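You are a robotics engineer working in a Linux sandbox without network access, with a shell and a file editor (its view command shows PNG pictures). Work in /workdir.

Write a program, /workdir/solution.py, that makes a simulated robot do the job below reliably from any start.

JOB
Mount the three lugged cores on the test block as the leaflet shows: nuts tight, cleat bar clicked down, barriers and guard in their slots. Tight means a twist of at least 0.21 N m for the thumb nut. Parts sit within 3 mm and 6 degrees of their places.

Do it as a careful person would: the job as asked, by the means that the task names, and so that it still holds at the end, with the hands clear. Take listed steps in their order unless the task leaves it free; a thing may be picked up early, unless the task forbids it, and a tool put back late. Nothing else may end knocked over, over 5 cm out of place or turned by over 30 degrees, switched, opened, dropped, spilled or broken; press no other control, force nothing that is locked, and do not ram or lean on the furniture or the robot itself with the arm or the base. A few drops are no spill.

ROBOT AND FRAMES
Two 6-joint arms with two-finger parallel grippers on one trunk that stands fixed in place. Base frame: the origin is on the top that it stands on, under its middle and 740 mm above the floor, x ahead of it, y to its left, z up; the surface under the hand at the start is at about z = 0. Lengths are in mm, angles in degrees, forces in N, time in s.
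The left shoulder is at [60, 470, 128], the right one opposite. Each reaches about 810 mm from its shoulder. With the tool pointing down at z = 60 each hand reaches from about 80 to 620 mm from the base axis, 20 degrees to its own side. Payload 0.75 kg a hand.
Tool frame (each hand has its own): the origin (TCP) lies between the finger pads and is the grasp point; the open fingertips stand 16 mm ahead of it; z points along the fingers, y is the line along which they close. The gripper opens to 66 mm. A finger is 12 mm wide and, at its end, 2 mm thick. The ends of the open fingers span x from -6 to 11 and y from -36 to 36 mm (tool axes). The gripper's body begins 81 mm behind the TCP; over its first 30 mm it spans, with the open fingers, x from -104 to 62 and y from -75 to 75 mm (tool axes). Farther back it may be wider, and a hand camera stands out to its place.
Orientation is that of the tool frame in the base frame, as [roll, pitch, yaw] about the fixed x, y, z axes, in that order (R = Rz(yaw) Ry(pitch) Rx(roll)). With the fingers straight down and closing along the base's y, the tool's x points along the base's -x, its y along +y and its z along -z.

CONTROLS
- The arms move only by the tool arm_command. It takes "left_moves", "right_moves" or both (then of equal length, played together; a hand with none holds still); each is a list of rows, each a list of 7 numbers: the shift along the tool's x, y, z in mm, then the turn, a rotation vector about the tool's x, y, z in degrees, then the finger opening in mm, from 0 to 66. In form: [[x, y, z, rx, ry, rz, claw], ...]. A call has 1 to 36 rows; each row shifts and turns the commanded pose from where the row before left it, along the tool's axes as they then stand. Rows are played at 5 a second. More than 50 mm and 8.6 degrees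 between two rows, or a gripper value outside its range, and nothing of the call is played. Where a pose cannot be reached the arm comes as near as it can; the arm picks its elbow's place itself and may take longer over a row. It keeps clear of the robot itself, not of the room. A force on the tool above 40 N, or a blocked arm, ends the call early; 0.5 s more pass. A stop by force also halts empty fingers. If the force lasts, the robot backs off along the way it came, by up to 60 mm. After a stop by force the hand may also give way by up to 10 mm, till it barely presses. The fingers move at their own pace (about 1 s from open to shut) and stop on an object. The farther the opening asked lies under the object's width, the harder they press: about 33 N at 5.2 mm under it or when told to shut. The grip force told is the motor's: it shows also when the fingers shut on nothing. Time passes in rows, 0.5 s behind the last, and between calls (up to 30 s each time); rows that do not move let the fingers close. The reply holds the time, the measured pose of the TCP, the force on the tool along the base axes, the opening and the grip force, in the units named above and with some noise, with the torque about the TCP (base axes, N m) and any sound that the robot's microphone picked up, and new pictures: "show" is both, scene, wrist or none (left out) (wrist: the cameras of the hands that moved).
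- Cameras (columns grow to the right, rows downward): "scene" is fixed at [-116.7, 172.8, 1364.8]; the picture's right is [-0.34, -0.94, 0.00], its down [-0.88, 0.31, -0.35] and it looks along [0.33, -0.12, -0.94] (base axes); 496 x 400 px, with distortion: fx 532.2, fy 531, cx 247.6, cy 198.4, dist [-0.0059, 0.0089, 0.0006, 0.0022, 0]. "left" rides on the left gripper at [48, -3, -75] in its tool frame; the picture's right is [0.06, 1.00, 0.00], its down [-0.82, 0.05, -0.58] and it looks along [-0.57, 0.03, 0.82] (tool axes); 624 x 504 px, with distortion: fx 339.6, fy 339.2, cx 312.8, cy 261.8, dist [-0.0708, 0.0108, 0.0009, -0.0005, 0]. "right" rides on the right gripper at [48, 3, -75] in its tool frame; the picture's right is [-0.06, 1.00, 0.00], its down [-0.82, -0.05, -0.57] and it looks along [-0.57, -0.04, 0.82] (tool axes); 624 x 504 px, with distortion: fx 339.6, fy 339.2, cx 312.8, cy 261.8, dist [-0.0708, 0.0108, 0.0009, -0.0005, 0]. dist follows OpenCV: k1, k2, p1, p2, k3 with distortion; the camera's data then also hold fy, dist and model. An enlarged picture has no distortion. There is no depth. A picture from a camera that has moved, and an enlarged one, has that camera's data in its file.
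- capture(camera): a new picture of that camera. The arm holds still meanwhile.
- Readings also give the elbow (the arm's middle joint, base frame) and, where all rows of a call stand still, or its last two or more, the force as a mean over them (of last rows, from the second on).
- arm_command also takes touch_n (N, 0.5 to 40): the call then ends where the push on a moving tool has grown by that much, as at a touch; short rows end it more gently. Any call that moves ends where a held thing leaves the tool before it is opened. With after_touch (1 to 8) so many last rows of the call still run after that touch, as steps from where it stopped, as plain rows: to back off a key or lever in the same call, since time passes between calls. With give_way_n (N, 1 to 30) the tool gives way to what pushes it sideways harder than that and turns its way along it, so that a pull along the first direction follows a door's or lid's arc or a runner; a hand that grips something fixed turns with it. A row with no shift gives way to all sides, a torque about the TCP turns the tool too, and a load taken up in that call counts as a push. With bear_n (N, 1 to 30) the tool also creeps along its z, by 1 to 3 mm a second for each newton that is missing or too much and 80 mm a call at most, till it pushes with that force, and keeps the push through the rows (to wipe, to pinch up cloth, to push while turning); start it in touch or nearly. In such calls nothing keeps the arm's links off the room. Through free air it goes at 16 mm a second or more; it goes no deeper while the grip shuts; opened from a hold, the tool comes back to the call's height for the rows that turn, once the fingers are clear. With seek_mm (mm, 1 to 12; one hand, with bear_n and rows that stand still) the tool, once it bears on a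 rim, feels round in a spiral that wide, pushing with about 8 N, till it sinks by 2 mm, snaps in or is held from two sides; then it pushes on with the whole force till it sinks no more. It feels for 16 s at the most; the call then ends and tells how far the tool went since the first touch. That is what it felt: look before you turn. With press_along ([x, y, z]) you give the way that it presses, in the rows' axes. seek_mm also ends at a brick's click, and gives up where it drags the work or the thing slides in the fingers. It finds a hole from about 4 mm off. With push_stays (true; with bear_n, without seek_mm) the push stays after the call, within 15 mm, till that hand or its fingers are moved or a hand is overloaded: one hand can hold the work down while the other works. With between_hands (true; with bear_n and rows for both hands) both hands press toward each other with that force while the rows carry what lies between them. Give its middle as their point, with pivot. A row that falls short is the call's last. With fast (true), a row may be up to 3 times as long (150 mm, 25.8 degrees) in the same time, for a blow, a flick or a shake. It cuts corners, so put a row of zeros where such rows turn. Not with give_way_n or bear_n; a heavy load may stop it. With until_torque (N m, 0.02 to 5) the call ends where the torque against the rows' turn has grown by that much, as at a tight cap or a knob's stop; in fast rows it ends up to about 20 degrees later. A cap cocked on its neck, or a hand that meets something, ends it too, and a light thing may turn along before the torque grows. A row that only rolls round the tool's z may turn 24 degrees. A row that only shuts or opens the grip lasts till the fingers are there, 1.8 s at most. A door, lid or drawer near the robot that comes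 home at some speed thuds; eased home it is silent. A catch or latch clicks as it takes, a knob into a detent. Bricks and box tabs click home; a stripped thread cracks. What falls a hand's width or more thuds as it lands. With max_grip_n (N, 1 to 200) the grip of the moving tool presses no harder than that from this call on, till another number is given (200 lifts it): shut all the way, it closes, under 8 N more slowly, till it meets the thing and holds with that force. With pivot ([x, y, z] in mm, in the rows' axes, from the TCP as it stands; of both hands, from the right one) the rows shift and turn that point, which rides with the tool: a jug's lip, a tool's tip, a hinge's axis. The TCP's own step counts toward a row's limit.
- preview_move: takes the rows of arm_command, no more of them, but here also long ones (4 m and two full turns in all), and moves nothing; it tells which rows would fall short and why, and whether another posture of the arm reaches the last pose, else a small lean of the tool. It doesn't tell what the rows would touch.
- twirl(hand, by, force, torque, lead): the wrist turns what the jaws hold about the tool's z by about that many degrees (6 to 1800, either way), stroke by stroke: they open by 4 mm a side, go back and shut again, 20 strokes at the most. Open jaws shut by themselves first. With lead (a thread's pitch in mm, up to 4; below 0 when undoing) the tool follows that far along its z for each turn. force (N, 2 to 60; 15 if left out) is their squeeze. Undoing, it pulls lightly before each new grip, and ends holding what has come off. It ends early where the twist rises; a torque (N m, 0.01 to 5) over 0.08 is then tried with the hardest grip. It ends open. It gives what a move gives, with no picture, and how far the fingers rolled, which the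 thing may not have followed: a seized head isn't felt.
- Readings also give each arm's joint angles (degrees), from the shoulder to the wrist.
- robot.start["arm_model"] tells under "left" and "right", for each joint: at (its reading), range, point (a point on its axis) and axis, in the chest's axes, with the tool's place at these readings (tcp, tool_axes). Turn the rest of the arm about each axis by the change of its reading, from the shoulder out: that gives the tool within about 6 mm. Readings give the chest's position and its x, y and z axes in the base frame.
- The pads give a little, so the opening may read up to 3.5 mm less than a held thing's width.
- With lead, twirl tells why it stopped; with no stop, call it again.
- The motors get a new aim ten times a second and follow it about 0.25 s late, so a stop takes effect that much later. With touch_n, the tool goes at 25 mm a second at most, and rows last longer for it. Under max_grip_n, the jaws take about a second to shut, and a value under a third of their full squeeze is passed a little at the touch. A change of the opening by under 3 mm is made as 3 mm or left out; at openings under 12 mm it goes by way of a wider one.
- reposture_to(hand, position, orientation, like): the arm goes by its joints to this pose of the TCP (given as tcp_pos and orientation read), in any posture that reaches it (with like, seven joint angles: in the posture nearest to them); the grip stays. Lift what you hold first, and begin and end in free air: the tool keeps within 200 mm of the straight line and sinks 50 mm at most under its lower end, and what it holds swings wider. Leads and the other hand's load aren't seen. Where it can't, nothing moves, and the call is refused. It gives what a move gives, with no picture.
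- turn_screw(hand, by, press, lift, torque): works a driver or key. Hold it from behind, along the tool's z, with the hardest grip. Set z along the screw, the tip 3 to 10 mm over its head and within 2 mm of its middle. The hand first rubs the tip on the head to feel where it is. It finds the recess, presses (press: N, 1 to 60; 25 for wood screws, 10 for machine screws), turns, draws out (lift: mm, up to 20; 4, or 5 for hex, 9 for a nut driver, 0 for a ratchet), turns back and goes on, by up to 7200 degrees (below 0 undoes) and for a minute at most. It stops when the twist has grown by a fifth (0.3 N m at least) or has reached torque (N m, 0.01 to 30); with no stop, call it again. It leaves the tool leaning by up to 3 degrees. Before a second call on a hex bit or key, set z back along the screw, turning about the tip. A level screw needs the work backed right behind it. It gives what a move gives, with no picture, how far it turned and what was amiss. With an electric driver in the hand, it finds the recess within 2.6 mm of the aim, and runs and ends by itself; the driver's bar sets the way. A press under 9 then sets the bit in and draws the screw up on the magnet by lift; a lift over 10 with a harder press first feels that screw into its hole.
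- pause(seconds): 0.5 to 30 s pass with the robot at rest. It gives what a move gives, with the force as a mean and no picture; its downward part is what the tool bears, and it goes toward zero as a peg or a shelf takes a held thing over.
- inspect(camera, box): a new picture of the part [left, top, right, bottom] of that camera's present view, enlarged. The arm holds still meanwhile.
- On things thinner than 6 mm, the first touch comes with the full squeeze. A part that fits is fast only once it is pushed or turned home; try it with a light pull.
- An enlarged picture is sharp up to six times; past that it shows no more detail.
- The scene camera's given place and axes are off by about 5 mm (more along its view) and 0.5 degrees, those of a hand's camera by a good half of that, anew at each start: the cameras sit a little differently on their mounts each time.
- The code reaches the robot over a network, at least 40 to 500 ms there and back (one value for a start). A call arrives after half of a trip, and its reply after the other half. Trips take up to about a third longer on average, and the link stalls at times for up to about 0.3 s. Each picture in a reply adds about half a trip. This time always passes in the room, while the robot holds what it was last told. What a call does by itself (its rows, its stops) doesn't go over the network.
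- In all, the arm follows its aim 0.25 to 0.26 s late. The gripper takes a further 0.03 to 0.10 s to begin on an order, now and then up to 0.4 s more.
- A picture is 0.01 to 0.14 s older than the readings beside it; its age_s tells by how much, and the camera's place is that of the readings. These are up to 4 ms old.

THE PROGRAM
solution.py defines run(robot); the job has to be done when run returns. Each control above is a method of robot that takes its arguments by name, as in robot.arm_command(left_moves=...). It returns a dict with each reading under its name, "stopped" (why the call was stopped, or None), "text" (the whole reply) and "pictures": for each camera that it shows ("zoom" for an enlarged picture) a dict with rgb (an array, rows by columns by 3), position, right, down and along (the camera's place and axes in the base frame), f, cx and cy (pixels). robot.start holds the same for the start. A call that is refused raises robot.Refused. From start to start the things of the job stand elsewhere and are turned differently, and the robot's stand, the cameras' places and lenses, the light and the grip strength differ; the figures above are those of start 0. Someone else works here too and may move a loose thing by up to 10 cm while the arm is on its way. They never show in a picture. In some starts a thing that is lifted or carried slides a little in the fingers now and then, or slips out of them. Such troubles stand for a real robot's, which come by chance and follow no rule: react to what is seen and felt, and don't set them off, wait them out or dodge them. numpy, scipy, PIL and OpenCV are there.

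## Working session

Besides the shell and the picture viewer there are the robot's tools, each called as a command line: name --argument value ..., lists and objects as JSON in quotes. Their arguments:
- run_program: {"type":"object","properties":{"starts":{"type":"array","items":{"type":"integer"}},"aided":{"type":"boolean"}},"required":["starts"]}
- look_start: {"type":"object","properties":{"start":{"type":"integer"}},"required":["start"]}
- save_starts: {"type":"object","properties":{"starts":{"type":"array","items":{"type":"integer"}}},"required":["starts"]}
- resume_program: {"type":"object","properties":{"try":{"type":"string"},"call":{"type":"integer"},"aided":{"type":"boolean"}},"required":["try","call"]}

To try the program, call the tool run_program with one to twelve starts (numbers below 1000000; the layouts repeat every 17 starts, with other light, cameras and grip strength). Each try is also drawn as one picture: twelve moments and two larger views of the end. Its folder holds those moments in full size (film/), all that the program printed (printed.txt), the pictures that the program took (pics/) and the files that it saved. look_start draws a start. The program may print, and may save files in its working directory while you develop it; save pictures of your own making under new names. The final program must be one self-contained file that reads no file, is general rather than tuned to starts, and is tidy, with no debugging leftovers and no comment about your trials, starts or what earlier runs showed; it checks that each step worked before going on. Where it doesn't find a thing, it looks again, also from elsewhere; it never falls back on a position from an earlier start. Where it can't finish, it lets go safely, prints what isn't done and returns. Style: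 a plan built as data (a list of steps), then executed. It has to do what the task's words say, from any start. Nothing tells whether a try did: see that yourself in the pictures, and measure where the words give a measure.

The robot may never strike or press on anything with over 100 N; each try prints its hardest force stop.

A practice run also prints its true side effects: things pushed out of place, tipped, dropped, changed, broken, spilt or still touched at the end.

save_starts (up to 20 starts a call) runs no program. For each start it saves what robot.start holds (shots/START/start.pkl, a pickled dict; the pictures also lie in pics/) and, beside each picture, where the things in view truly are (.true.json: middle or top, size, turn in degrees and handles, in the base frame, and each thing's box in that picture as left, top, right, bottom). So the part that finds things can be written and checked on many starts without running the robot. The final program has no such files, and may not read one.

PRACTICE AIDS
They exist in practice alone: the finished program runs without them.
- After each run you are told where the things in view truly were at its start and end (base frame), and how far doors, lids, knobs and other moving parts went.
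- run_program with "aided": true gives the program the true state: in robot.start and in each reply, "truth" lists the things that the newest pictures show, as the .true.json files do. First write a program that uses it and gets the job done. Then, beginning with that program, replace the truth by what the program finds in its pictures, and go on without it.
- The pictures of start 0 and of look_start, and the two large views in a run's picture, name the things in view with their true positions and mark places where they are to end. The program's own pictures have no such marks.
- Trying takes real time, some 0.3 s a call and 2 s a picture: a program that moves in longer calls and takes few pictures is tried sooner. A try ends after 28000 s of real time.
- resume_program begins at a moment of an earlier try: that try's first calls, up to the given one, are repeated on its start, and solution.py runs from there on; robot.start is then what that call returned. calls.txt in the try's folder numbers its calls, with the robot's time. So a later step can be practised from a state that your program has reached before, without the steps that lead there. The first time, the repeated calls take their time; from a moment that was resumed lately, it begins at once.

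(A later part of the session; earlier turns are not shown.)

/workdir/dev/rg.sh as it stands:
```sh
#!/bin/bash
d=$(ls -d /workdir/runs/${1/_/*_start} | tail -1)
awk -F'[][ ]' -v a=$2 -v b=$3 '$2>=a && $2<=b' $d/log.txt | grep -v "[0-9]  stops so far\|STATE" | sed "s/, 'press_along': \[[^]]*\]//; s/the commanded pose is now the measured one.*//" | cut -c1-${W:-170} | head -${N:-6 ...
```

run_program --starts '[2006,2007,2008,2009,2010,2011,2012,2013,2014,2015,2016,2017]'

```text
start 2006: the program ran to its end; ended at 1767 s after 716 calls; force stops 0; side effects: none; picture: runs/059_start2006/film.png
truly, at the start (base frame, mm): lugged core middle [351.0, 230.0, 9.0], turned -73.0 degrees; lugged core middle [132.0, 240.0, 9.0], turned -168.0 degrees; lugged core middle [364.0, 359.0, 9.0], turned -110.0 degrees; phase barrier middle [362.0, -231.0, 42.0], turned -66.0 degrees; phase barrier middle [387.0, -285.0, 42.0], turned -66.0 degrees; terminal guard middle [326.0, 19.0, 47.0], turned -170.0 degrees; thumb nut middle [470.0, -98.0, 9.0], turned -129.0 degrees; thumb nut middle [316.0, -426.0, 9.0], turned -156.0 degrees; thumb nut middle [130.0, -335.0, 9.0], turned -39.0 degrees; cleat bar middle [480.0, -241.0, 12.0], turned 83.0 degrees; slotted plywood holder middle [374.0, -258.0, 13.0], turned -66.0 degrees; leaflet middle [674.0, 36.0, 133.0], turned -90.0 degrees
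truly, at the end (base frame, mm): lugged core middle [308.0, 0.0, 41.0], turned -90.0 degrees; lugged core middle [307.0, -75.0, 41.0], turned -90.0 degrees; lugged core middle [308.0, 75.0, 41.0], turned -90.0 degrees; phase barrier middle [370.0, 38.0, 42.0], turned 90.0 degrees; phase barrier middle [370.0, -37.0, 42.0], turned -90.0 degrees; terminal guard middle [370.0, 0.0, 59.0], turned -90.0 degrees; thumb nut middle [370.0, 75.0, 45.0], turned 148.0 degrees; thumb nut middle [370.0, -75.0, 45.0], turned 126.0 degrees; thumb nut middle [370.0, 0.0, 45.0], turned 60.0 degrees; cleat bar middle [265.0, 0.0, 63.0], turned 90.0 degrees; slotted plywood holder middle [374.0, -258.0, 13.0], turned -66.0 degrees

start 2007: the program ran to its end; ended at 1779 s after 653 calls; force stops 0; side effects: none; picture: runs/059_start2007/film.png
truly, at the start (base frame, mm): lugged core middle [102.0, 179.0, 9.0], turned -82.0 degrees; lugged core middle [292.0, 276.0, 9.0], turned -86.0 degrees; lugged core middle [121.0, 293.0, 9.0], turned -63.0 degrees; phase barrier middle [278.0, -183.0, 42.0], turned -88.0 degrees; phase barrier middle [279.0, -243.0, 42.0], turned -88.0 degrees; terminal guard middle [423.0, 463.0, 47.0], turned 59.0 degrees; thumb nut middle [467.0, 117.0, 9.0], turned -100.0 degrees; thumb nut middle [427.0, -89.0, 9.0], turned 95.0 degrees; thumb nut middle [201.0, -169.0, 9.0], turned 95.0 degrees; cleat bar middle [461.0, -264.0, 12.0], turned 173.0 degrees; slotted plywood holder middle [278.0, -213.0, 13.0], turned -88.0 degrees; leaflet middle [620.0, 109.0, 133.0], turned -89.0 degrees
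truly, at the end (base frame, mm): lugged core middle [258.0, 50.0, 41.0], turned -90.0 degrees; lugged core middle [257.0, -24.0, 41.0], turned -90.0 degrees; lugged core middle [258.0, 125.0, 41.0], turned -90.0 degrees; phase barrier middle [320.0, 87.0, 42.0], turned 90.0 degrees; phase barrier middle [320.0, 12.0, 42.0], turned -90.0 degrees; terminal guard middle [321.0, 50.0, 59.0], turned -90.0 degrees; thumb nut middle [320.0, 125.0, 45.0], turned -79.0 degrees; thumb nut middle [320.0, 50.0, 45.0], turned 45.0 degrees; thumb nut middle [320.0, -25.0, 45.0], turned 88.0 degrees; cleat bar middle [215.0, 50.0, 63.0], turned -90.0 degrees; slotted plywood holder middle [278.0, -214.0, 13.0], turned -88.0 degrees

start 2008: the program ran to its end; ended at 1655 s after 650 calls; force stops 0; side effects: none; picture: runs/059_start2008/film.png
truly, at the start (base frame, mm): lugged core middle [127.0, 154.0, 9.0], turned -88.0 degrees; lugged core middle [375.0, 256.0, 9.0], turned -90.0 degrees; lugged core middle [330.0, 444.0, 9.0], turned -110.0 degrees; phase barrier middle [346.0, -190.0, 42.0], turned -92.0 degrees; phase barrier middle [343.0, -250.0, 42.0], turned -92.0 degrees; terminal guard middle [588.0, 395.0, 47.0], turned -141.0 degrees; thumb nut middle [315.0, -120.0, 9.0], turned 155.0 degrees; thumb nut middle [302.0, -317.0, 9.0], turned -147.0 degrees; thumb nut middle [230.0, -318.0, 9.0], turned 112.0 degrees; cleat bar middle [444.0, -233.0, 12.0], turned 94.0 degrees; slotted plywood holder middle [345.0, -220.0, 13.0], turned -92.0 degrees; leaflet middle [670.0, 36.0, 133.0], turned -89.0 degrees
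truly, at the end (base frame, mm): lugged core middle [307.0, 50.0, 41.0], turned -91.0 degrees; lugged core middle [308.0, -25.0, 41.0], turned -90.0 degrees; lugged core middle [307.0, 125.0, 41.0], turned -91.0 degrees; phase barrier middle [369.0, 87.0, 42.0], turned 90.0 degrees; phase barrier middle [370.0, 13.0, 42.0], turned 90.0 degrees; terminal guard middle [370.0, 50.0, 59.0], turned 90.0 degrees; thumb nut middle [370.0, 125.0, 45.0], turned 67.0 degrees; thumb nut middle [370.0, 50.0, 45.0], turned 113.0 degrees; thumb nut middle [370.0, -25.0, 45.0], turned 63.0 degrees; cleat bar middle [265.0, 50.0, 63.0], turned 90.0 degrees; slotted plywood holder middle [345.0, -220.0, 13.0], turned -92.0 degrees

start 2009: the program ran to its end; ended at 1764 s after 697 calls; force stops 0; side effects: none; picture: runs/059_start2009/film.png
truly, at the start (base frame, mm): lugged core middle [388.0, -152.0, 9.0], turned -145.0 degrees; lugged core middle [235.0, -220.0, 9.0], turned 60.0 degrees; lugged core middle [226.0, -390.0, 9.0], turned -2.0 degrees; phase barrier middle [66.0, 258.0, 42.0], turned 87.0 degrees; phase barrier middle [70.0, 318.0, 42.0], turned 87.0 degrees; terminal guard middle [15.0, -216.0, 47.0], turned 92.0 degrees; thumb nut middle [320.0, -25.0, 9.0], turned -76.0 degrees; thumb nut middle [27.0, 117.0, 9.0], turned -46.0 degrees; thumb nut middle [354.0, 378.0, 9.0], turned -34.0 degrees; cleat bar middle [420.0, 206.0, 12.0], turned -91.0 degrees; slotted plywood holder middle [68.0, 288.0, 13.0], turned 87.0 degrees
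truly, at the end (base frame, mm): lugged core middle [192.0, 0.0, 41.0], turned 90.0 degrees; lugged core middle [193.0, 75.0, 41.0], turned 90.0 degrees; lugged core middle [192.0, -75.0, 41.0], turned 90.0 degrees; phase barrier middle [131.0, -37.0, 42.0], turned 90.0 degrees; phase barrier middle [130.0, 38.0, 42.0], turned 90.0 degrees; terminal guard middle [130.0, 0.0, 59.0], turned 90.0 degrees; thumb nut middle [130.0, -75.0, 45.0], turned -77.0 degrees; thumb nut middle [130.0, 0.0, 45.0], turned -79.0 degrees; thumb nut middle [130.0, 75.0, 45.0], turned -23.0 degrees; cleat bar middle [235.0, 0.0, 63.0], turned -90.0 degrees; slotted plywood holder middle [68.0, 289.0, 13.0], turned 87.0 degrees

start 2010: the program ran to its end; ended at 1711 s after 711 calls; force stops 0; side effects: none; picture: runs/059_start2010/film.png
truly, at the start (base frame, mm): lugged core middle [256.0, 338.0, 9.0], turned 23.0 degrees; lugged core middle [384.0, 333.0, 9.0], turned -174.0 degrees; lugged core middle [464.0, -25.0, 9.0], turned -7.0 degrees; phase barrier middle [315.0, -196.0, 42.0], turned -100.0 degrees; phase barrier middle [304.0, -255.0, 42.0], turned -100.0 degrees; terminal guard middle [464.0, 375.0, 47.0], turned 91.0 degrees; thumb nut middle [174.0, 6.0, 9.0], turned -63.0 degrees; thumb nut middle [203.0, -264.0, 9.0], turned -3.0 degrees; thumb nut middle [575.0, -252.0, 9.0], turned 14.0 degrees; cleat bar middle [443.0, -231.0, 12.0], turned -93.0 degrees; slotted plywood holder middle [309.0, -226.0, 13.0], turned -100.0 degrees; leaflet middle [639.0, 108.0, 133.0], turned -89.0 degrees
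truly, at the end (base frame, mm): lugged core middle [308.0, 0.0, 41.0], turned -90.0 degrees; lugged core middle [307.0, -75.0, 41.0], turned -91.0 degrees; lugged core middle [308.0, 75.0, 41.0], turned -90.0 degrees; phase barrier middle [370.0, 38.0, 42.0], turned 90.0 degrees; phase barrier middle [369.0, -38.0, 42.0], turned -90.0 degrees; terminal guard middle [370.0, 0.0, 59.0], turned -90.0 degrees; thumb nut middle [370.0, 75.0, 45.0], turned 114.0 degrees; thumb nut middle [370.0, 0.0, 45.0], turned -68.0 degrees; thumb nut middle [370.0, -75.0, 45.0], turned -10.0 degrees; cleat bar middle [265.0, 0.0, 63.0], turned -90.0 degrees; slotted plywood holder middle [310.0, -225.0, 13.0], turned -100.0 degrees

start 2011: the program ran to its end; ended at 2096 s after 892 calls; force stops 0; side effects: none; picture: runs/059_start2011/film.png
truly, at the start (base frame, mm): lugged core middle [308.0, 343.0, 9.0], turned 93.0 degrees; lugged core middle [245.0, 414.0, 9.0], turned -87.0 degrees; lugged core middle [206.0, 521.0, 9.0], turned -28.0 degrees; phase barrier middle [258.0, -72.0, 42.0], turned -77.0 degrees; phase barrier middle [271.0, -130.0, 42.0], turned -77.0 degrees; terminal guard middle [465.0, 565.0, 47.0], turned -10.0 degrees; thumb nut middle [288.0, -206.0, 9.0], turned -70.0 degrees; thumb nut middle [106.0, -94.0, 9.0], turned 140.0 degrees; thumb nut middle [176.0, -145.0, 9.0], turned 93.0 degrees; cleat bar middle [449.0, 144.0, 12.0], turned 113.0 degrees; slotted plywood holder middle [264.0, -101.0, 13.0], turned -77.0 degrees; leaflet middle [634.0, 180.0, 133.0], turned -90.0 degrees
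truly, at the end (base frame, mm): lugged core middle [258.0, 150.0, 41.0], turned -90.0 degrees; lugged core middle [257.0, 75.0, 41.0], turned -90.0 degrees; lugged core middle [256.0, 225.0, 41.0], turned -90.0 degrees; phase barrier middle [321.0, 187.0, 42.0], turned -90.0 degrees; phase barrier middle [321.0, 113.0, 42.0], turned 90.0 degrees; terminal guard middle [320.0, 150.0, 59.0], turned -90.0 degrees; thumb nut middle [320.0, 75.0, 45.0], turned 166.0 degrees; thumb nut middle [320.0, 225.0, 45.0], turned 83.0 degrees; thumb nut middle [320.0, 150.0, 45.0], turned 128.0 degrees; cleat bar middle [215.0, 150.0, 63.0], turned 90.0 degrees

start 2012: the program ran to its end; ended at 1655 s after 670 calls; force stops 0; side effects: none; picture: runs/059_start2012/film.png
truly, at the start (base frame, mm): lugged core middle [117.0, -71.0, 9.0], turned -160.0 degrees; lugged core middle [287.0, 130.0, 9.0], turned -113.0 degrees; lugged core middle [141.0, 217.0, 9.0], turned -141.0 degrees; phase barrier middle [393.0, -321.0, 42.0], turned -93.0 degrees; phase barrier middle [389.0, -380.0, 42.0], turned -93.0 degrees; terminal guard middle [485.0, 112.0, 47.0], turned 96.0 degrees; thumb nut middle [118.0, -270.0, 9.0], turned -132.0 degrees; thumb nut middle [244.0, -332.0, 9.0], turned -119.0 degrees; thumb nut middle [490.0, -160.0, 9.0], turned 18.0 degrees; cleat bar middle [336.0, -243.0, 12.0], turned 1.0 degrees; slotted plywood holder middle [391.0, -350.0, 13.0], turned -93.0 degrees; leaflet middle [662.0, -147.0, 133.0], turned -96.0 degrees
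truly, at the end (base frame, mm): lugged core middle [306.0, -100.0, 41.0], turned -90.0 degrees; lugged core middle [307.0, -174.0, 41.0], turned -90.0 degrees; lugged core middle [307.0, -25.0, 41.0], turned -90.0 degrees; phase barrier middle [370.0, -62.0, 42.0], turned -90.0 degrees; phase barrier middle [370.0, -137.0, 42.0], turned -90.0 degrees; terminal guard middle [371.0, -101.0, 59.0], turned 90.0 degrees; thumb nut middle [370.0, -175.0, 45.0], turned 148.0 degrees; thumb nut middle [370.0, -100.0, 45.0], turned -156.0 degrees; thumb nut middle [370.0, -25.0, 45.0], turned -21.0 degrees; cleat bar middle [265.0, -100.0, 63.0], turned 90.0 degrees; slotted plywood holder middle [391.0, -351.0, 13.0], turned -93.0 degrees

start 2013: the program ran to its end; ended at 1901 s after 763 calls; force stops 0; side effects: none; picture: runs/059_start2013/film.png
truly, at the start (base frame, mm): lugged core middle [482.0, 135.0, 9.0], turned -14.0 degrees; lugged core middle [202.0, 175.0, 9.0], turned -9.0 degrees; lugged core middle [409.0, 277.0, 9.0], turned 60.0 degrees; phase barrier middle [347.0, -92.0, 42.0], turned -78.0 degrees; phase barrier middle [360.0, -151.0, 42.0], turned -78.0 degrees; terminal guard middle [493.0, 498.0, 47.0], turned -22.0 degrees; thumb nut middle [450.0, -250.0, 9.0], turned -6.0 degrees; thumb nut middle [191.0, -178.0, 9.0], turned 143.0 degrees; thumb nut middle [144.0, 77.0, 9.0], turned 9.0 degrees; cleat bar middle [136.0, -302.0, 12.0], turned -47.0 degrees; slotted plywood holder middle [353.0, -121.0, 13.0], turned -78.0 degrees; leaflet middle [650.0, 77.0, 133.0], turned -89.0 degrees
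truly, at the end (base frame, mm): lugged core middle [308.0, 101.0, 41.0], turned -90.0 degrees; lugged core middle [307.0, 25.0, 41.0], turned -90.0 degrees; phase barrier middle [370.0, 138.0, 42.0], turned 90.0 degrees; phase barrier middle [369.0, 63.0, 42.0], turned -90.0 degrees; terminal guard middle [370.0, 100.0, 59.0], turned -90.0 degrees; thumb nut middle [370.0, 25.0, 45.0], turned -35.0 degrees; thumb nut middle [370.0, 100.0, 45.0], turned -11.0 degrees; thumb nut middle [370.0, 175.0, 45.0], turned -26.0 degrees; cleat bar middle [265.0, 100.0, 63.0], turned -90.0 degrees

start 2014: the program ran to its end; ended at 1797 s after 639 calls; force stops 0; side effects: none; picture: runs/059_start2014/film.png
truly, at the start (base frame, mm): lugged core middle [370.0, 201.0, 9.0], turned -75.0 degrees; lugged core middle [332.0, 270.0, 9.0], turned -95.0 degrees; lugged core middle [207.0, 412.0, 9.0], turned 133.0 degrees; phase barrier middle [286.0, -214.0, 42.0], turned -110.0 degrees; phase barrier middle [266.0, -270.0, 42.0], turned -110.0 degrees; terminal guard middle [495.0, 391.0, 47.0], turned 74.0 degrees; thumb nut middle [204.0, -11.0, 9.0], turned 15.0 degrees; thumb nut middle [162.0, -244.0, 9.0], turned -93.0 degrees; thumb nut middle [172.0, -149.0, 9.0], turned 83.0 degrees; cleat bar middle [481.0, -97.0, 12.0], turned 71.0 degrees; slotted plywood holder middle [276.0, -242.0, 13.0], turned -110.0 degrees; leaflet middle [665.0, -6.0, 133.0], turned -89.0 degrees
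truly, at the end (base frame, mm): lugged core middle [308.0, 0.0, 41.0], turned -90.0 degrees; lugged core middle [306.0, -74.0, 41.0], turned -90.0 degrees; lugged core middle [307.0, 74.0, 41.0], turned -90.0 degrees; phase barrier middle [370.0, 38.0, 42.0], turned 90.0 degrees; phase barrier middle [369.0, -38.0, 42.0], turned -90.0 degrees; terminal guard middle [371.0, 1.0, 59.0], turned -90.0 degrees; thumb nut middle [370.0, 75.0, 45.0], turned -29.0 degrees; thumb nut middle [370.0, -75.0, 45.0], turned -165.0 degrees; thumb nut middle [370.0, 0.0, 45.0], turned -18.0 degrees; cleat bar middle [265.0, 0.0, 63.0], turned 90.0 degrees; slotted plywood holder middle [274.0, -244.0, 13.0], turned -111.0 degrees

start 2015: the program ran to its end; ended at 2002 s after 837 calls; force stops 0; side effects: none; picture: runs/059_start2015/film.png
truly, at the start (base frame, mm): lugged core middle [502.0, -45.0, 9.0], turned -14.0 degrees; lugged core middle [132.0, 189.0, 9.0], turned -92.0 degrees; lugged core middle [168.0, 303.0, 9.0], turned -106.0 degrees; phase barrier middle [367.0, -182.0, 42.0], turned -92.0 degrees; phase barrier middle [364.0, -242.0, 42.0], turned -92.0 degrees; terminal guard middle [491.0, 401.0, 47.0], turned -109.0 degrees; thumb nut middle [169.0, 1.0, 9.0], turned 164.0 degrees; thumb nut middle [269.0, -226.0, 9.0], turned -24.0 degrees; thumb nut middle [43.0, -243.0, 9.0], turned -2.0 degrees; cleat bar middle [469.0, -293.0, 12.0], turned 77.0 degrees; slotted plywood holder middle [365.0, -212.0, 13.0], turned -92.0 degrees; leaflet middle [650.0, 20.0, 133.0], turned -90.0 degrees
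truly, at the end (base frame, mm): lugged core middle [307.0, 1.0, 41.0], turned -90.0 degrees; lugged core middle [306.0, -75.0, 41.0], turned -90.0 degrees; lugged core middle [308.0, 75.0, 41.0], turned -90.0 degrees; phase barrier middle [370.0, 38.0, 42.0], turned 90.0 degrees; phase barrier middle [370.0, -37.0, 42.0], turned -90.0 degrees; terminal guard middle [371.0, -1.0, 59.0], turned 90.0 degrees; thumb nut middle [370.0, 75.0, 45.0], turned -24.0 degrees; thumb nut middle [370.0, 0.0, 45.0], turned -55.0 degrees; thumb nut middle [370.0, -75.0, 45.0], turned 158.0 degrees; cleat bar middle [265.0, 0.0, 63.0], turned 90.0 degrees; slotted plywood holder middle [365.0, -214.0, 13.0], turned -93.0 degrees

start 2016: the program ran to its end; ended at 1850 s after 703 calls; force stops 0; side effects: none; picture: runs/059_start2016/film.png
truly, at the start (base frame, mm): lugged core middle [252.0, 126.0, 9.0], turned -53.0 degrees; lugged core middle [116.0, 271.0, 9.0], turned 40.0 degrees; lugged core middle [251.0, 280.0, 9.0], turned -5.0 degrees; phase barrier middle [276.0, -302.0, 42.0], turned -85.0 degrees; phase barrier middle [281.0, -361.0, 42.0], turned -85.0 degrees; terminal guard middle [408.0, 197.0, 47.0], turned -108.0 degrees; thumb nut middle [78.0, -46.0, 9.0], turned 147.0 degrees; thumb nut middle [34.0, -331.0, 9.0], turned -93.0 degrees; thumb nut middle [10.0, -115.0, 9.0], turned 70.0 degrees; cleat bar middle [386.0, -501.0, 12.0], turned 134.0 degrees; leaflet middle [518.0, -183.0, 133.0], turned -83.0 degrees; slotted plywood holder middle [278.0, -331.0, 13.0], turned -85.0 degrees
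truly, at the end (base frame, mm): lugged core middle [206.0, -100.0, 41.0], turned -90.0 degrees; lugged core middle [207.0, -175.0, 41.0], turned -91.0 degrees; lugged core middle [207.0, -24.0, 41.0], turned -90.0 degrees; phase barrier middle [270.0, -63.0, 42.0], turned -90.0 degrees; phase barrier middle [270.0, -137.0, 42.0], turned -90.0 degrees; terminal guard middle [270.0, -100.0, 59.0], turned -90.0 degrees; thumb nut middle [270.0, -25.0, 45.0], turned 110.0 degrees; thumb nut middle [270.0, -175.0, 45.0], turned 173.0 degrees; thumb nut middle [270.0, -100.0, 45.0], turned 42.0 degrees; cleat bar middle [165.0, -100.0, 63.0], turned -90.0 degrees; slotted plywood holder middle [278.0, -331.0, 13.0], turned -85.0 degrees; leaflet middle [518.0, -183.0, 133.0], turned -83.0 degrees

start 2017: the program ran to its end; ended at 1886 s after 715 calls; force stops 0; side effects: none; picture: runs/059_start2017/film.png
truly, at the start (base frame, mm): lugged core middle [302.0, 289.0, 9.0], turned -76.0 degrees; lugged core middle [458.0, 513.0, 9.0], turned -108.0 degrees; lugged core middle [133.0, 91.0, 9.0], turned 54.0 degrees; phase barrier middle [372.0, -120.0, 42.0], turned -85.0 degrees; phase barrier middle [377.0, -180.0, 42.0], turned -85.0 degrees; terminal guard middle [475.0, 320.0, 47.0], turned 95.0 degrees; thumb nut middle [161.0, -168.0, 9.0], turned -142.0 degrees; thumb nut middle [490.0, -70.0, 9.0], turned 51.0 degrees; thumb nut middle [306.0, -252.0, 9.0], turned 137.0 degrees; cleat bar middle [426.0, -353.0, 12.0], turned 179.0 degrees; slotted plywood holder middle [375.0, -150.0, 13.0], turned -85.0 degrees; leaflet middle [643.0, 87.0, 133.0], turned -88.0 degrees
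truly, at the end (base frame, mm): lugged core middle [306.0, 100.0, 41.0], turned -90.0 degrees; lugged core middle [307.0, 25.0, 41.0], turned -90.0 degrees; lugged core middle [308.0, 175.0, 41.0], turned -90.0 degrees; phase barrier middle [371.0, 138.0, 42.0], turned 90.0 degrees; phase barrier middle [370.0, 62.0, 42.0], turned -90.0 degrees; terminal guard middle [371.0, 99.0, 59.0], turned 90.0 degrees; thumb nut middle [370.0, 100.0, 45.0], turned -16.0 degrees; thumb nut middle [370.0, 175.0, 45.0], turned 89.0 degrees; thumb nut middle [370.0, 25.0, 45.0], turned 93.0 degrees; cleat bar middle [265.0, 100.0, 63.0], turned -90.0 degrees; slotted plywood holder middle [375.0, -150.0, 13.0], turned -86.0 degrees
```

```bash
cd /workdir && python3 dev/sm.py 059 420
```

```text
059_start2006 |red@28 R+ L+ |yell@122 L+ |blue@154 L+ |nut@191 R+ T |nut@296 R+ R+ T |nut@430 R+ T |clea@543 R+ |barr@580 R+ |barr@615 R+ |guar@651 R <660:the guard is no longer where it was> |guar@661 R+
059_start2007 |red@29 L+ |yell@92 L+ |blue@136 L+ |nut@169 L+ T |nut@274 R+ T |nut@386 R+ T |clea@501 R+ |barr@537 R+ |barr@577 R+ chk(2.0 -1.1 0.0 -1.2 -1.6 -0.3) |guar@616 L+
059_start2008 |red@30 L+ |yell@97 L+ |blue@129 L+ |nut@166 L+ T |nut@275 R+ T |nut@384 R+ T |clea@491 R+ |barr@528 R+ |barr@568 R+ |guar@607 L+
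059_start2009 |red@30 R+ |yell@87 R+ |blue@122 R+ |nut@156 R+ T |nut@292 L+ T |nut@426 L+ T |clea@551 L+ |barr@585 L+ |barr@621 L+ |guar@655 R+
059_start2010 |red@29 L+ |yell@96 L+ |blue@135 L+ L+ |nut@202 L+ T |nut@305 R-+ T |nut@429 R+ T |clea@541 R+ |barr@585 R+ |barr@625 R+ |guar@668 L+
059_start2011 |red@30 L+ |yell@212 L+ |blue@250 L+ |nut@284 L+ T |nut@396 Rr+ L+ T |nut@532 R+ T |clea@641 L+ |barr@677 L <693:the left arm can't reach that far>+ |barr@710 L+ chk(-0.0 0.1 2.5 0.4 0.5 -0.0) |barr@751 Rr+ L+ |guar@824 L [STOP841] <841:the guard slipped out of the fingers> |guar@843 L+
059_start2012 |red@30 L+ |yell@88 R+ |blue@119 Lr+ R+ |nut@183 R+ T |nut@293 R+ T |nut@412 R+ T |clea@517 R+ |barr@557 R+ |barr@591 R+ |guar@625 L+
059_start2013 |red@31 L+ |yell@144 L+ |blue@181 Lr+ L+ |nut@241 L+ T |nut@340 R+ T |nut@458 R+ T |clea@566 R+ |barr@603 Rr+ L+ |barr@676 R+ |guar@714 L+
059_start2014 |red@30 Lr+ L+ |yell@117 L+ |blue@150 L+ |nut@185 L+ T |nut@287 R+ T |nut@387 R+ T |clea@492 R+ |barr@526 R+ |barr@561 R+ |guar@595 L+
059_start2015 |red@30 L+ |yell@111 R+ |blue@142 Lr+ L-- <236:the left arm can't get there>+ |blue@247 L--+ <309:the left arm can't reach that far> |blue@309 L-+ |nut@358 L+ T |nut@470 R+ T |nut@585 R+ T |clea@689 R+ |barr@723 R+ |barr@758 R+ |guar@794 L+
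059_start2016 |red@30 L+ |yell@95 Lr+ R+ |blue@156 Lr+ R+ |nut@217 R+ T |nut@324 R+ T |nut@435 R+ T |clea@555 R+ |barr@592 R+ |barr@626 R+ |guar@660 L+
059_start2017 |red@29 L-+ |yell@108 L+ |blue@150 L+ |nut@182 L+ T |nut@290 R+ T |nut@402 R+ T |clea@511 R+ |barr@549 Rr+ L+ |barr@628 R+ chk(2.0 -1.0 0.8 -0.9 -1.8 0.0) |guar@664 L+
```

```bash
cd /workdir && W=175 N=130 dev/rg.sh 059_2015 142 358 | grep -v "^.* pressed" | cut -c1-165
```

```text
[142 316]  CHECK yellow core (-0.6 -0.0 0.0 0.3 -0.1 0.1) 53 67
[142 316] STEP blue core on its stud
[144 322] PICK blue core left grasp (0.0 3.6 18.9 119.8 -119.8 14.7) cost 0.3 0.3 open 40 40 (123.4 187.7 0.0 | -91.8 t0.0) -> (170.0 240.0 0.0 | -150.0 t0.0) RELAY
[146 342]  part (0.4 -0.4 -0.3 -0.0 0.0 -0.2) 101 102
[148 343]  part (-0.0 -0.2 0.6 -0.1 -0.0 0.0) 92 93
[152 349]  settled 3 el 127 (0.3 -0.1 -0.0) (-0.4 -0.1 0.2)
[153 351]  lowered 0.1 True F [-1.1, -1.2, 4.3]
[157 357]  hold (0.2 0.0 -0.6 -0.3 -0.2 -0.6) 68 76 w 16.9
[159 360]  hold (0.2 0.0 -0.6 -0.3 -0.2 -0.6) 69 77 w 16.9
[159 360]    block  69 77 part off (1.4 1.6 57.4 0.2 -0.3 -0.1)
[161 362]  hold (0.2 0.0 -0.6 -0.3 -0.2 -0.6) 73 76 w 16.9
[161 362]    block  73 76 part off (-1.0 0.1 14.4 0.2 0.1 -0.2)
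[163 364]  hold (0.2 0.0 -0.6 -0.3 -0.2 -0.6) 73 76 w 16.9
[163 364]    block  73 76 part off (-0.8 -0.3 7.2 -0.1 0.2 -0.1)
[165 366]  lowered 1.0 True F [1.0, 0.2, 5.5]
[166 366]  hold (0.2 0.0 -0.6 -0.3 -0.2 -0.6) 73 76 w 16.9
[166 366]    block  73 76 part off (-0.9 1.1 0.5 0.1 0.2 -0.0)
[166 366]  GO_IN True (-0.9 1.1 0.5 0.1 0.2 -0.0) F [1.0, 0.2, 5.5]
[168 371] PICK blue core left grasp (-0.0 -2.9 20.4 -116.4 116.4 20.5) cost 0.4 2.6 open 40 40 (171.3 239.5 0.0 | -150.0 t0.0) -> (302.1 -73.0 32.0 | -89.4 t0.0) 
[170 385]  part (-1.2 0.2 0.2 0.3 -0.0 -0.0) 72 79
[172 387]  part (0.3 -0.9 0.7 0.1 0.2 0.1) 69 83
[175 391]  settled 2 el 151 (0.0 -0.2 0.9) (0.3 0.1 0.3)
[177 394]  lowered -0.9 True F [-2.4, -2.2, 4.1]
[181 400]  hold (-1.7 -0.2 -1.1 -0.6 -0.2 0.1) 63 71 w 17.1
[183 406]  hold (-1.7 -0.2 -1.1 -0.6 -0.2 0.1) 63 72 w 17.1
[183 406]    block (0.1 -0.6 -0.0 0.0 0.0 0.1) 198 215 part off (-1.2 4.2 55.8 0.1 -0.1 0.3)
[185 408]  hold (-1.7 -0.2 -1.1 -0.6 -0.2 0.1) 62 71 w 17.1
[185 408]    block (0.0 -1.0 -0.1 -0.1 0.1 0.0) 120 140 part off (-0.5 -0.0 32.4 -0.0 0.2 0.1)
[187 410]  hold (-1.7 -0.2 -1.1 -0.6 -0.2 0.1) 62 71 w 17.1
[187 410]    block (0.1 -0.9 0.0 -0.0 0.0 0.1) 100 125 part off (-0.4 -0.7 23.7 -0.0 0.1 -0.3)
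[190 415]  settled 3 el 43 (0.5 -0.2 0.6) (0.2 -0.1 -0.0)
[193 419]  lowered 6.1 True F [-0.5, -8.1, 14.7]
[194 419]  hold (1.7 -0.4 -4.7 -0.4 -6.0 -0.4) 27 63 slid 52 72 w 16.9
[194 419]    block (0.4 -1.4 -0.2 -0.1 -0.1 -0.0) 67 94 part off (1.0 -2.4 8.4 6.2 -1.2 0.1)
[194 419]  GO_IN False (1.0 -2.4 8.4 6.2 -1.2 0.1) F [-0.5, -8.1, 14.7]
[197 424]  hold (1.7 -0.4 -4.7 -0.4 -6.0 -0.4) 52 72 slid 62 75 w 16.9
[197 424]    block (-0.1 -0.9 -0.2 -0.0 0.0 0.0) 102 119 part off (0.5 1.4 31.8 0.2 -0.1 0.0)
[199 426]  hold (1.7 -0.4 -4.7 -0.4 -6.0 -0.4) 57 70 w 16.9
[199 426]    block (-0.0 -0.7 -0.2 0.0 0.0 0.0) 101 112 part off (-0.7 0.5 25.1 -0.2 0.3 -0.1)
[206 438]  settled 7 el 35 (-0.3 0.4 -1.5) (-0.5 0.4 -0.1)
[209 442]  lowered 9.5 False F [2.9, -13.1, 11.4]
[210 442]  hold (0.9 -0.2 -2.4 -1.3 -13.2 -0.0) 45 71 slid 63 75 w 16.9
[210 442]    block (0.1 -1.1 -0.4 -0.1 -0.1 0.1) 73 98 part off (0.2 4.8 7.5 7.5 0.9 -0.4)
[210 442]  GO_IN False (0.2 4.8 7.5 7.5 0.9 -0.4) F [2.9, -13.1, 11.4]
[213 447]  hold (0.9 -0.2 -2.4 -1.3 -13.2 -0.0) 62 75 w 16.9
[213 447]    block (0.2 -0.7 -0.2 0.0 0.0 -0.0) 102 115 part off (-0.9 0.3 34.7 0.1 -0.2 0.2)
[215 448]  hold (0.9 -0.2 -2.4 -1.3 -13.2 -0.0) 58 75 w 16.9
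[215 448]    block (0.4 -0.6 -0.3 0.1 -0.1 0.0) 101 104 part off (-0.4 -0.1 21.4 -0.5 0.6 0.0)
[236 482] TROUBLE in settle : the left arm can't get there
[238 489]  hold (1.5 -0.2 -1.4 -0.6 -15.0 0.1) 69 76 w 16.9
[238 489]    block  69 76 part off (1.6 0.4 56.8 2.4 -0.8 -0.5)
[240 492]  hold (1.5 -0.2 -1.4 -0.6 -15.0 0.1) 60 76 w 16.9
[240 492]    block  60 76 part off (-1.1 -0.4 16.8 -0.2 -0.2 0.1)
[242 493]  hold (1.5 -0.2 -1.4 -0.6 -15.0 0.1) 63 76 w 16.9
[242 493]    block  63 76 part off (-0.3 0.7 7.0 0.1 0.1 0.2)
[244 495]  lowered 1.4 True F [2.1, 0.3, 11.8]
[245 495]  hold (1.5 -0.2 -1.4 -0.6 -15.0 0.1) 64 76 w 16.9
[245 495]    block  64 76 part off (0.1 0.9 0.9 0.2 0.1 0.2)
[245 495]  GO_IN True (0.1 0.9 0.9 0.2 0.1 0.2) F [2.1, 0.3, 11.8]
[247 500] STEP blue core on its stud
[249 505] PICK blue core left grasp (0.0 -1.8 20.4 -119.8 119.8 14.7) cost 0.3 2.8 open 40 40 (171.7 238.7 0.0 | -149.8 t0.0) -> (302.1 -73.0 32.0 | -89.4 t0.0) 
[251 520]  part (-0.6 0.8 0.3 0.2 0.0 0.1) 80 82
[253 522]  part (0.1 -0.7 0.6 0.1 0.3 0.1) 76 84
[256 526]  settled 2 el 146 (0.7 -0.4 -0.7) (-0.3 0.0 0.5)
[257 528]  lowered -0.8 True F [0.8, -1.2, 5.1]
[261 533]  hold (-0.3 0.0 -1.0 0.3 0.0 -0.3) 67 76 w 16.9
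[263 541]  hold (-0.3 0.0 -1.0 0.3 0.0 -0.3) 58 76 w 16.9
[263 541]    block (0.3 -0.6 0.1 -0.0 0.0 0.1) 164 174 part off (-0.7 -0.2 54.1 -0.0 0.0 -0.1)
[265 542]  hold (-0.3 0.0 -1.0 0.3 0.0 -0.3) 52 76 slid 57 75 w 16.9
[265 542]    block (0.4 -0.9 0.2 0.0 -0.0 0.1) 123 134 part off (-0.1 0.3 33.4 0.0 0.2 -0.1)
[267 545]  hold (-0.3 0.0 -1.0 0.3 0.0 -0.3) 49 76 slid 59 76 w 16.9
[267 545]    block (0.0 -0.8 0.2 0.0 0.0 0.0) 107 119 part off (0.5 -0.2 24.2 0.1 -0.2 -0.1)
[270 551]  settled 3 el 33 (-0.6 0.0 -1.3) (-0.3 0.3 -0.0)
[274 556]  lowered 5.9 True F [2.2, -12.1, 12.8]
[275 556]  hold (1.1 0.0 -1.4 -0.4 -7.0 -0.4) 30 63 slid 59 77 w 16.9
[275 556]    block (0.1 -1.1 -0.4 -0.0 -0.0 0.1) 80 98 part off (0.7 1.0 6.3 6.9 0.6 -0.1)
[275 556]  GO_IN False (0.7 1.0 6.3 6.9 0.6 -0.1) F [2.2, -12.1, 12.8]
[278 561]  hold (1.1 0.0 -1.4 -0.4 -7.0 -0.4) 62 77 w 16.9
[278 561]    block (1.1 -0.1 0.1 -0.0 0.0 0.0) 118 126 part off (-0.9 0.6 34.9 0.4 -0.3 0.1)
[280 562]  hold (1.1 0.0 -1.4 -0.4 -7.0 -0.4) 61 77 w 16.9
[280 562]    block (1.0 -0.3 -0.1 0.1 -0.0 0.0) 102 109 part off (-2.1 -0.8 20.6 -0.8 0.8 -0.2)
[292 581]  settled 12 el 19 (0.2 1.0 1.4) (-0.9 0.0 0.1)
[296 587]  lowered 8.2 False F [4.7, -15.7, 6.0]
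[297 587]  hold (2.6 -0.0 -0.7 -0.1 -14.1 -0.1) 27 75 slid 69 77 w 16.9
[297 587]    block (0.7 -0.6 -0.3 0.0 -0.1 -0.0) 91 102 part off (0.2 3.9 7.3 7.3 0.2 -0.7)
[297 587]  GO_IN False (0.2 3.9 7.3 7.3 0.2 -0.7) F [4.7, -15.7, 6.0]
[300 597]  hold (3.3 -0.1 0.6 -0.2 -17.2 -0.2) 75 76 w 16.9
[300 597]    block  75 76 part off (1.3 -0.8 54.8 3.1 -0.1 0.7)
[302 600]  hold (3.3 -0.1 0.6 -0.2 -17.2 -0.2) 64 76 w 16.9
[302 600]    block  64 76 part off (0.1 -1.4 14.8 -0.1 0.3 -0.2)
[304 601]  hold (3.3 -0.1 0.6 -0.2 -17.2 -0.2) 71 76 w 16.9
[304 601]    block  71 76 part off (0.4 -0.1 7.5 -0.0 0.2 -0.0)
[306 604]  lowered 1.4 True F [-2.8, 1.9, 8.2]
[307 604]  hold (3.3 -0.1 0.6 -0.2 -17.2 -0.2) 70 76 w 16.9
[307 604]    block  70 76 part off (0.0 0.1 0.9 0.1 0.2 0.1)
[307 604]  GO_IN True (0.0 0.1 0.9 0.1 0.2 0.1) F [-2.8, 1.9, 8.2]
[309 608] TROUBLE in mount : the left arm can't reach that far
[309 608] STEP blue core on its stud
[311 613] PICK blue core left grasp (-0.0 -2.9 20.4 -116.4 116.4 20.5) cost 0.9 3.1 open 40 40 (171.7 238.6 0.0 | -149.7 t0.0) -> (302.1 -73.0 32.0 | -89.4 t0.0) 
[313 630]  part (-1.0 0.5 0.3 0.2 0.1 0.3) 77 79
[315 632]  part (0.1 -0.7 0.7 0.1 0.2 0.0) 76 83
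[319 638]  settled 3 el 151 (-0.2 0.4 -0.7) (0.1 0.1 -0.0)
[321 640]  lowered -1.7 True F [-1.0, -0.9, 4.4]
[325 646]  hold (-3.6 -0.1 -1.5 -0.5 -0.5 -0.1) 63 70 w 16.9
[327 653]  hold (-3.6 -0.1 -1.5 -0.5 -0.5 -0.1) 59 70 w 16.9
[327 653]    block (0.2 -0.8 -0.1 -0.0 0.0 0.0) 185 195 part off (-0.4 2.7 56.3 0.0 -0.3 0.2)
[329 655]  hold (-3.6 -0.1 -1.5 -0.5 -0.5 -0.1) 60 69 w 16.9
[329 655]    block (0.1 -0.9 0.3 -0.0 0.0 0.1) 111 135 part off (-0.4 -1.4 32.5 -0.1 0.3 -0.0)
[331 656]  hold (-3.6 -0.1 -1.5 -0.5 -0.5 -0.1) 59 70 w 16.9
[331 656]    block (0.2 -0.9 -0.1 -0.1 -0.1 0.0) 91 117 part off (0.5 -1.2 24.7 -0.0 0.0 -0.2)
[333 660]  settled 2 el 43 (-0.3 0.3 -1.0) (-0.3 0.0 0.3)
[336 664]  lowered 5.9 True F [0.7, -10.3, 12.9]
[337 664]  hold (-5.1 -0.2 -1.9 0.0 1.2 -0.5) 30 60 slid 53 74 w 17.1
[337 664]    block (0.3 -1.2 -0.2 -0.2 -0.0 -0.0) 67 106 part off (1.1 1.0 6.3 -1.3 -1.0 -0.3)
[337 664]  GO_IN False (1.1 1.0 6.3 -1.3 -1.0 -0.3) F [0.7, -10.3, 12.9]
[340 668]  hold (-2.9 0.1 -1.9 0.6 -6.6 -0.7) 29 69 slid 64 76 w 17.1
[340 668]    block (0.1 -1.0 0.0 -0.0 0.0 0.1) 124 148 part off (-1.3 1.7 31.5 7.5 -0.5 0.1)
[342 672]  hold (-2.9 0.1 -1.9 0.6 -6.6 -0.7) 59 75 w 17.1
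[342 672]    block (0.0 -1.1 -0.1 -0.0 -0.0 0.0) 92 107 part off (0.4 -0.9 22.5 -0.0 0.5 -0.4)
[350 684]  settled 8 el 31 (-0.4 0.3 1.3) (-0.7 0.4 -0.1)
[353 688]  lowered 1.0 True F [6.6, -23.0, 1.6]
[354 688]  hold (-2.9 0.1 -1.9 0.6 -6.6 -0.7) 53 65 w 16.9
[354 688]    block (0.1 -0.9 -0.2 0.0 -0.1 0.1) 70 105 part off (-0.5 -0.4 0.5 -0.5 1.0 -0.1)
[354 688]  GO_IN True (-0.5 -0.4 0.5 -0.5 1.0 -0.1) F [6.6, -23.0, 1.6]
[358 694]  CHECK blue core (-0.5 -0.7 0.2 0.2 0.5 -0.1) 61 75
[358 694] STEP thumb nut tight on the red core
```

```bash
cd /workdir && cat src/d_hand.py
```

```text
# ---------------------------------------------------------------------------------------- hands

DOWN = turn(1, 180)
OPEN, LIFT = 66.0, 55.0
SAG = np.array([0, 0.15, 0.14, 0.8, 0.8, 0])
RUN_UP = np.array([0.9, 0, 1.7])
LINK_BOXES = ([[(-50, -50, -60), (50, 50, 35)]],
              [[(-30, -45, -20), (30, 45, 300)], [(-30, -55, 265), (100, 55, 340)]],
              [[(-25, -45, 0), (25, 45, 200)]],
              [[(-25, -50, -100), (25, 50, 25)]],
              [[(-30, -50, 0), (60, 50, 75)]])


class Trouble(Exception):
    """Something that keeps a step from going on as planned, and how often it is worth putting up with."""

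    def __init__(self, text, patience=6):
        super().__init__(text)
        self.patience = patience


def slack_at(joints):
    """By how many degrees friction lets each joint trail its aim."""
    return np.array([0.3, 0.15 + 0.075 * abs(arm_loads(joints)[1]), 0.48, 0.1, 0.08, 0.28])


@cache
def gripper_boxes(opening):
    """Boxes round the gripper's rail, its cameras and slices of the tapering fingers."""
    boxes = [[(-27, -77, -104), (27, 77, -71)], [(-112, -27, -142), (-58, 27, -90)],
             [(-60, -23, -142), (22, 23, -84)], [(22, -11, -98), (65, 11, -70)]]
    for low, high in itertools.pairwise((0, 5, 11, 22, 34, 48, 61, 74, 88)):
        for side in (-1, 1):
            ys = sorted(side * (opening / 2 + y) for y in (0.09 * low, min(2 + 0.48 * high, 31)))
            boxes.append([(max(-2 - 0.36 * high, -29), ys[0], FINGER_TIP - high),
                          (min(9 + 0.3 * high, 30), ys[1], FINGER_TIP - low)])
    return np.array(boxes, float)


class Hand:
    """One arm with its gripper and camera. Poses and joint angles here are the calibrated ones."""

    def __init__(self, robot, side):
        self.robot, self.side = robot, side
        self.sign = 1 if side == "left" else -1
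        self.shoulder = np.array([60.0, 470.0 * self.sign, 128.0])
        self.offsets, self.drag = np.zeros(6), np.zeros(6)
        self.opening, self.held, self.table = OPEN, None, None
        self.read(robot.start)
        self.eye = inverse(self.tool) @ Picture(robot.start["pictures"][side]).pose
        self.table = self.picture(robot.start["pictures"][side]).table_colour()

    def read(self, reply):
        """Takes a reply's readings; the TCP's pose refines the coarsely rounded joint angles."""
        angles = np.array(reply[f"{self.side}_joint angles"], float)[[0, 1, 3, 4, 5, 6]]
        angles[[0, 3, 5]] *= -self.sign
        frames = arm_frames(self.shoulder, angles)
        tool = frames[-1]
        turned = Rotation.from_euler("xyz", reply[f"{self.side}_orientation"], degrees=True)
        error = np.r_[reply[f"{self.side}_tcp_pos"] - tool[:3, 3],
                      (turned * Rotation.from_matrix(tool[:3, :3].T)).as_rotvec(degrees=True)]
        slope, weights = arm_jacobian(frames, tool[:3, 3]), sureness(0.12, 0.05)
        self.readings = angles + np.linalg.solve(slope.T @ weights @ slope + np.eye(6) / 0.04 ** 2,
                                                 slope.T @ weights @ error)
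        self.width = reply[f"{self.side}_grip_width"]
        self.reply = reply

    @property
    def joints(self):
        return self.readings + self.offsets

    @property
    def tool(self):
        return self.pose_at(self.joints)

    @property
    def twist(self):
        """The torque, in N m, that the last joint works against as it rolls forward."""
        return -np.dot(self.reply[f"{self.side}_torque"], self.tool[:3, 2])

    @property
    def push(self):
        """The force that the tool bears down with; in free air, friction makes that a few newtons."""
        return self.reply[f"{self.side}_ft_force"][2]

    def pose_at(self, joints):
        return arm_frames(self.shoulder, joints)[-1]

    def joints_for(self, pose):
        """Joint angles for a pose of the tool, or None where it is out of reach."""
        joints = arm_joints(self.shoulder, pose)
        return joints if joints is not None and self.leeway(joints) >= 0 else None

    def leeway(self, joints):
        readings = (joints - self.offsets) * (self.sign, 1, 1, 1, 1, 1)
        return min((readings - JOINT_RANGE[0]).min(), (JOINT_RANGE[1] - readings).min())

    def bodies(self, joints, opening):
        """The arm's boxes, as pairs of a pose and the boxes that ride on it."""
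        return list(zip(arm_frames(self.shoulder, joints), map(np.array, (*LINK_BOXES, gripper_boxes(round(opening))))))

    @property
    def corners(self):
        """The corners of each of the arm's boxes, where they are now."""
        return np.vstack([apply(pose, corners_of(boxes)) for pose, boxes in self.bodies(self.joints, self.width)])

    # Moving

    def play(self, rows, **options):
        rows = [[*map(float, row), float(self.opening)] for row in rows]
        width = self.width
        try:
            reply = self.robot.arm_command(**{f"{self.side}_moves": rows}, show="none", **options)
        except self.robot.Refused as refusal:
            raise Trouble(f"a move was refused ({refusal})") from refusal
        self.read(reply)
        if self.held and self.opening == 0 and (self.width < 1.2 or self.width < width - 6):
            part, self.held, self.drag = self.held[0], None, np.zeros(6)
            raise Trouble(f"the {part.kind.name} slipped out of the fingers")
        return reply

    def aim_for(self, readings, drag):
        """The pose to ask for: past the sag, and past the slack on the side that each joint drags on."""
        return self.pose_at(readings - SAG * arm_loads(readings) + drag * slack_at(readings))

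    def follow(self, path, regrip=False, **options):
        """Runs through a list of joint angles, the fingers moving first if asked; tells if it got there."""
        while len(path):
            before, there, drag, rows = self.readings, self.readings, self.drag, [np.zeros(6)] * regrip
            aim = self.aim_for(there, drag)
            while len(path) and len(rows) < 33:
                step, path = path[0] - self.offsets - there, path[1:]
                moves = (abs(step) > 0.07) | (step * drag > 0)
                there, drag = there + step * moves, np.where(moves, np.sign(step), drag)
                last, aim = aim, self.aim_for(there, drag)
                rows += split_row(inverse(last) @ aim)
            reply = self.play(rows + [np.zeros(6)], **options)
            short = "out of reach" in reply["text"] and gap(self.pose_at(self.readings), self.pose_at(there))[0] > 14
            if reply["stopped"] or short:
                self.drag = np.zeros(6)
                return False
            slack = slack_at(there)
            self.drag = np.where(abs(self.readings - before) > 2 * slack, drag,
                                 np.clip(drag + (there - self.readings) / slack, -1, 1))
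        return True

    def line_to(self, pose, step):
        """Joint angles along the straight line to a pose, in steps of so many mm."""
        start, twist = self.tool, between(self.tool, pose)
        count = int(max(np.linalg.norm(twist[:3]), 4 * np.linalg.norm(twist[3:])) / step) + 1
        path = [arm_joints(self.shoulder, start @ to_pose(twist * k / count)) for k in range(1, count + 1)]
        if any(joints is None or self.leeway(joints) < -4 for joints in path):
            raise Trouble(f"the {self.side} arm can't reach that far")
        return path

    def glide(self, pose, step=8.0, **options):
        return self.follow(self.line_to(pose, step), **options)

    def slide(self, way, run_up=False):
        """Shifts the TCP by a vector without turning the aim, since the robot turns an aim only roughly."""
        before, frames = self.readings, arm_frames(self.shoulder, self.joints)
        slope, slack = wrist_jacobian(self.joints), slack_at(before)[:3]
        shoulder = arm_jacobian(frames, frames[-1][:3, 3])[:3, 1]
        stuck = np.clip(np.linalg.solve(slope - np.outer(shoulder, Y), way)[1],
                        -slack[1] * (1 + self.drag[1]), slack[1] * (1 - self.drag[1]))
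        step, count = np.linalg.solve(slope, way + stuck * shoulder), int(np.linalg.norm(way) / 3) + 1
        steps = [step - RUN_UP, NONE, RUN_UP / 2, RUN_UP / 2] if run_up else [step / count] * count
        to_row = self.aim_for(before, self.drag)[:3, :3].T @ wrist_jacobian(before)
        free = not self.play([np.r_[to_row @ step, NONE] for step in (*steps, NONE)])["stopped"]
        lag = step + run_up * RUN_UP - (self.readings - before)[:3]
        self.drag = free * np.r_[np.clip(self.drag[:3] + lag / slack, -1, 1), self.drag[3:]]
        return free

    def settle(self, pose, point=NONE, within=0.5, degrees=1.0):
        """Brings a point of the tool to its place, each time by the same run-up, so that friction acts alike."""
        slides = None
        for ease in np.linspace(1, 3, 21):
            error = apply(pose, point) - apply(self.tool, point)
            turned = self.tool[:3, :3] @ between(self.tool, pose)[3:] / ease
            if slides is None or np.linalg.norm(turned[:2]) > min(2 * degrees, 1.5) or abs(turned[2]) > degrees:
                goal, back = self.line_to(pose, np.inf)[-1], np.array([0.3, 0.2, 0.6, 0, -0.8, 0.3])
                free, slides = self.follow([goal - back, goal - back, goal - back / 2, goal]), 0
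            elif slides and np.linalg.norm(error[:2]) < within * ease and abs(error[2]) < 1.2 * np.sqrt(ease):
                return
            else:
                free, slides = self.slide(0.6 * error, run_up=True), slides + 1
            if not free:
                break
        raise Trouble(f"the {self.side} arm can't get there")

    def rise(self, mm, step=6.0, **options):
        return self.glide(shift(z=mm) @ self.tool, step, **options)

    def back_off(self, most=LIFT):
        """Goes straight up, by less where the arm doesn't reach that high."""
        for mm in np.arange(most, 0, -5):
            if self.joints_for(shift(z=mm) @ self.tool) is not None:
                return self.rise(mm)

    def lower_to(self, z, push=9):
        """Goes straight down to a height, or till it pushes so hard; tells if it is about there.

        It stops short at first, so as not to overshoot.
        """
        free = self.sink(self.tool[2, 3] - z - 1.5)
        short = self.tool[2, 3] - z
        if free and short > 0.5 and self.push < push:
            free = self.sink(min(short, 4))
        return free and self.tool[2, 3] - z < 6.5

    def sink(self, mm):
        return self.slide(-mm * Z)

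    def press(self, newtons, **options):
        """Bears straight down."""
        self.drag = np.zeros(6)
        return self.play(np.zeros((15, 6)), bear_n=newtons, press_along=[*map(float, -self.tool[2, :3])], **options)

    def grip(self, opening, **options):
        self.opening = opening
        self.play(np.zeros((3, 6)), **options)

    # Looking

    def look(self):
        return self.picture(self.robot.capture(camera=self.side)["pictures"][self.side])

    def picture(self, data):
        """A picture of this hand's camera, with the fingers masked."""
        picture = Picture(data, self.table)
        picture.pose = self.tool @ self.eye
        for side in (-1, 1):
            outer, back, front, rear, inner = finger_corners(self.width - 1.2, side) + (0.3, 0, 0.3)
            outline = np.array([back + 1.3 * (outer - back), back, front, rear, rear + 1.4 * (inner - rear)])
            rays = apply(inverse(self.eye), outline)
            rays /= rays[:, 2:]
            rays = np.vstack([(1.5 * side, min(rays[0, 1], -0.1), 1), rays,
                              (rays[-1, 0], 1.2, 1), (1.5 * side, 1.2, 1)])
            rays = np.vstack([np.linspace(a, b, 8) for a, b in itertools.pairwise(rays)])
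            cv2.fillPoly(picture.hidden, [np.round(picture.project(100 * rays)).astype(np.int32)], 1)
        return picture


def split_row(move):
    """Rows within the robot's limits that add up to a move."""
    twist = to_twist(move)
    count = int(max(np.linalg.norm(twist[:3]) / 48, np.linalg.norm(twist[3:]) / 8.4)) + 1
    poses = [to_pose(twist * k / count) for k in range(count + 1)]
    return [between(a, b) for a, b in itertools.pairwise(poses)]
```

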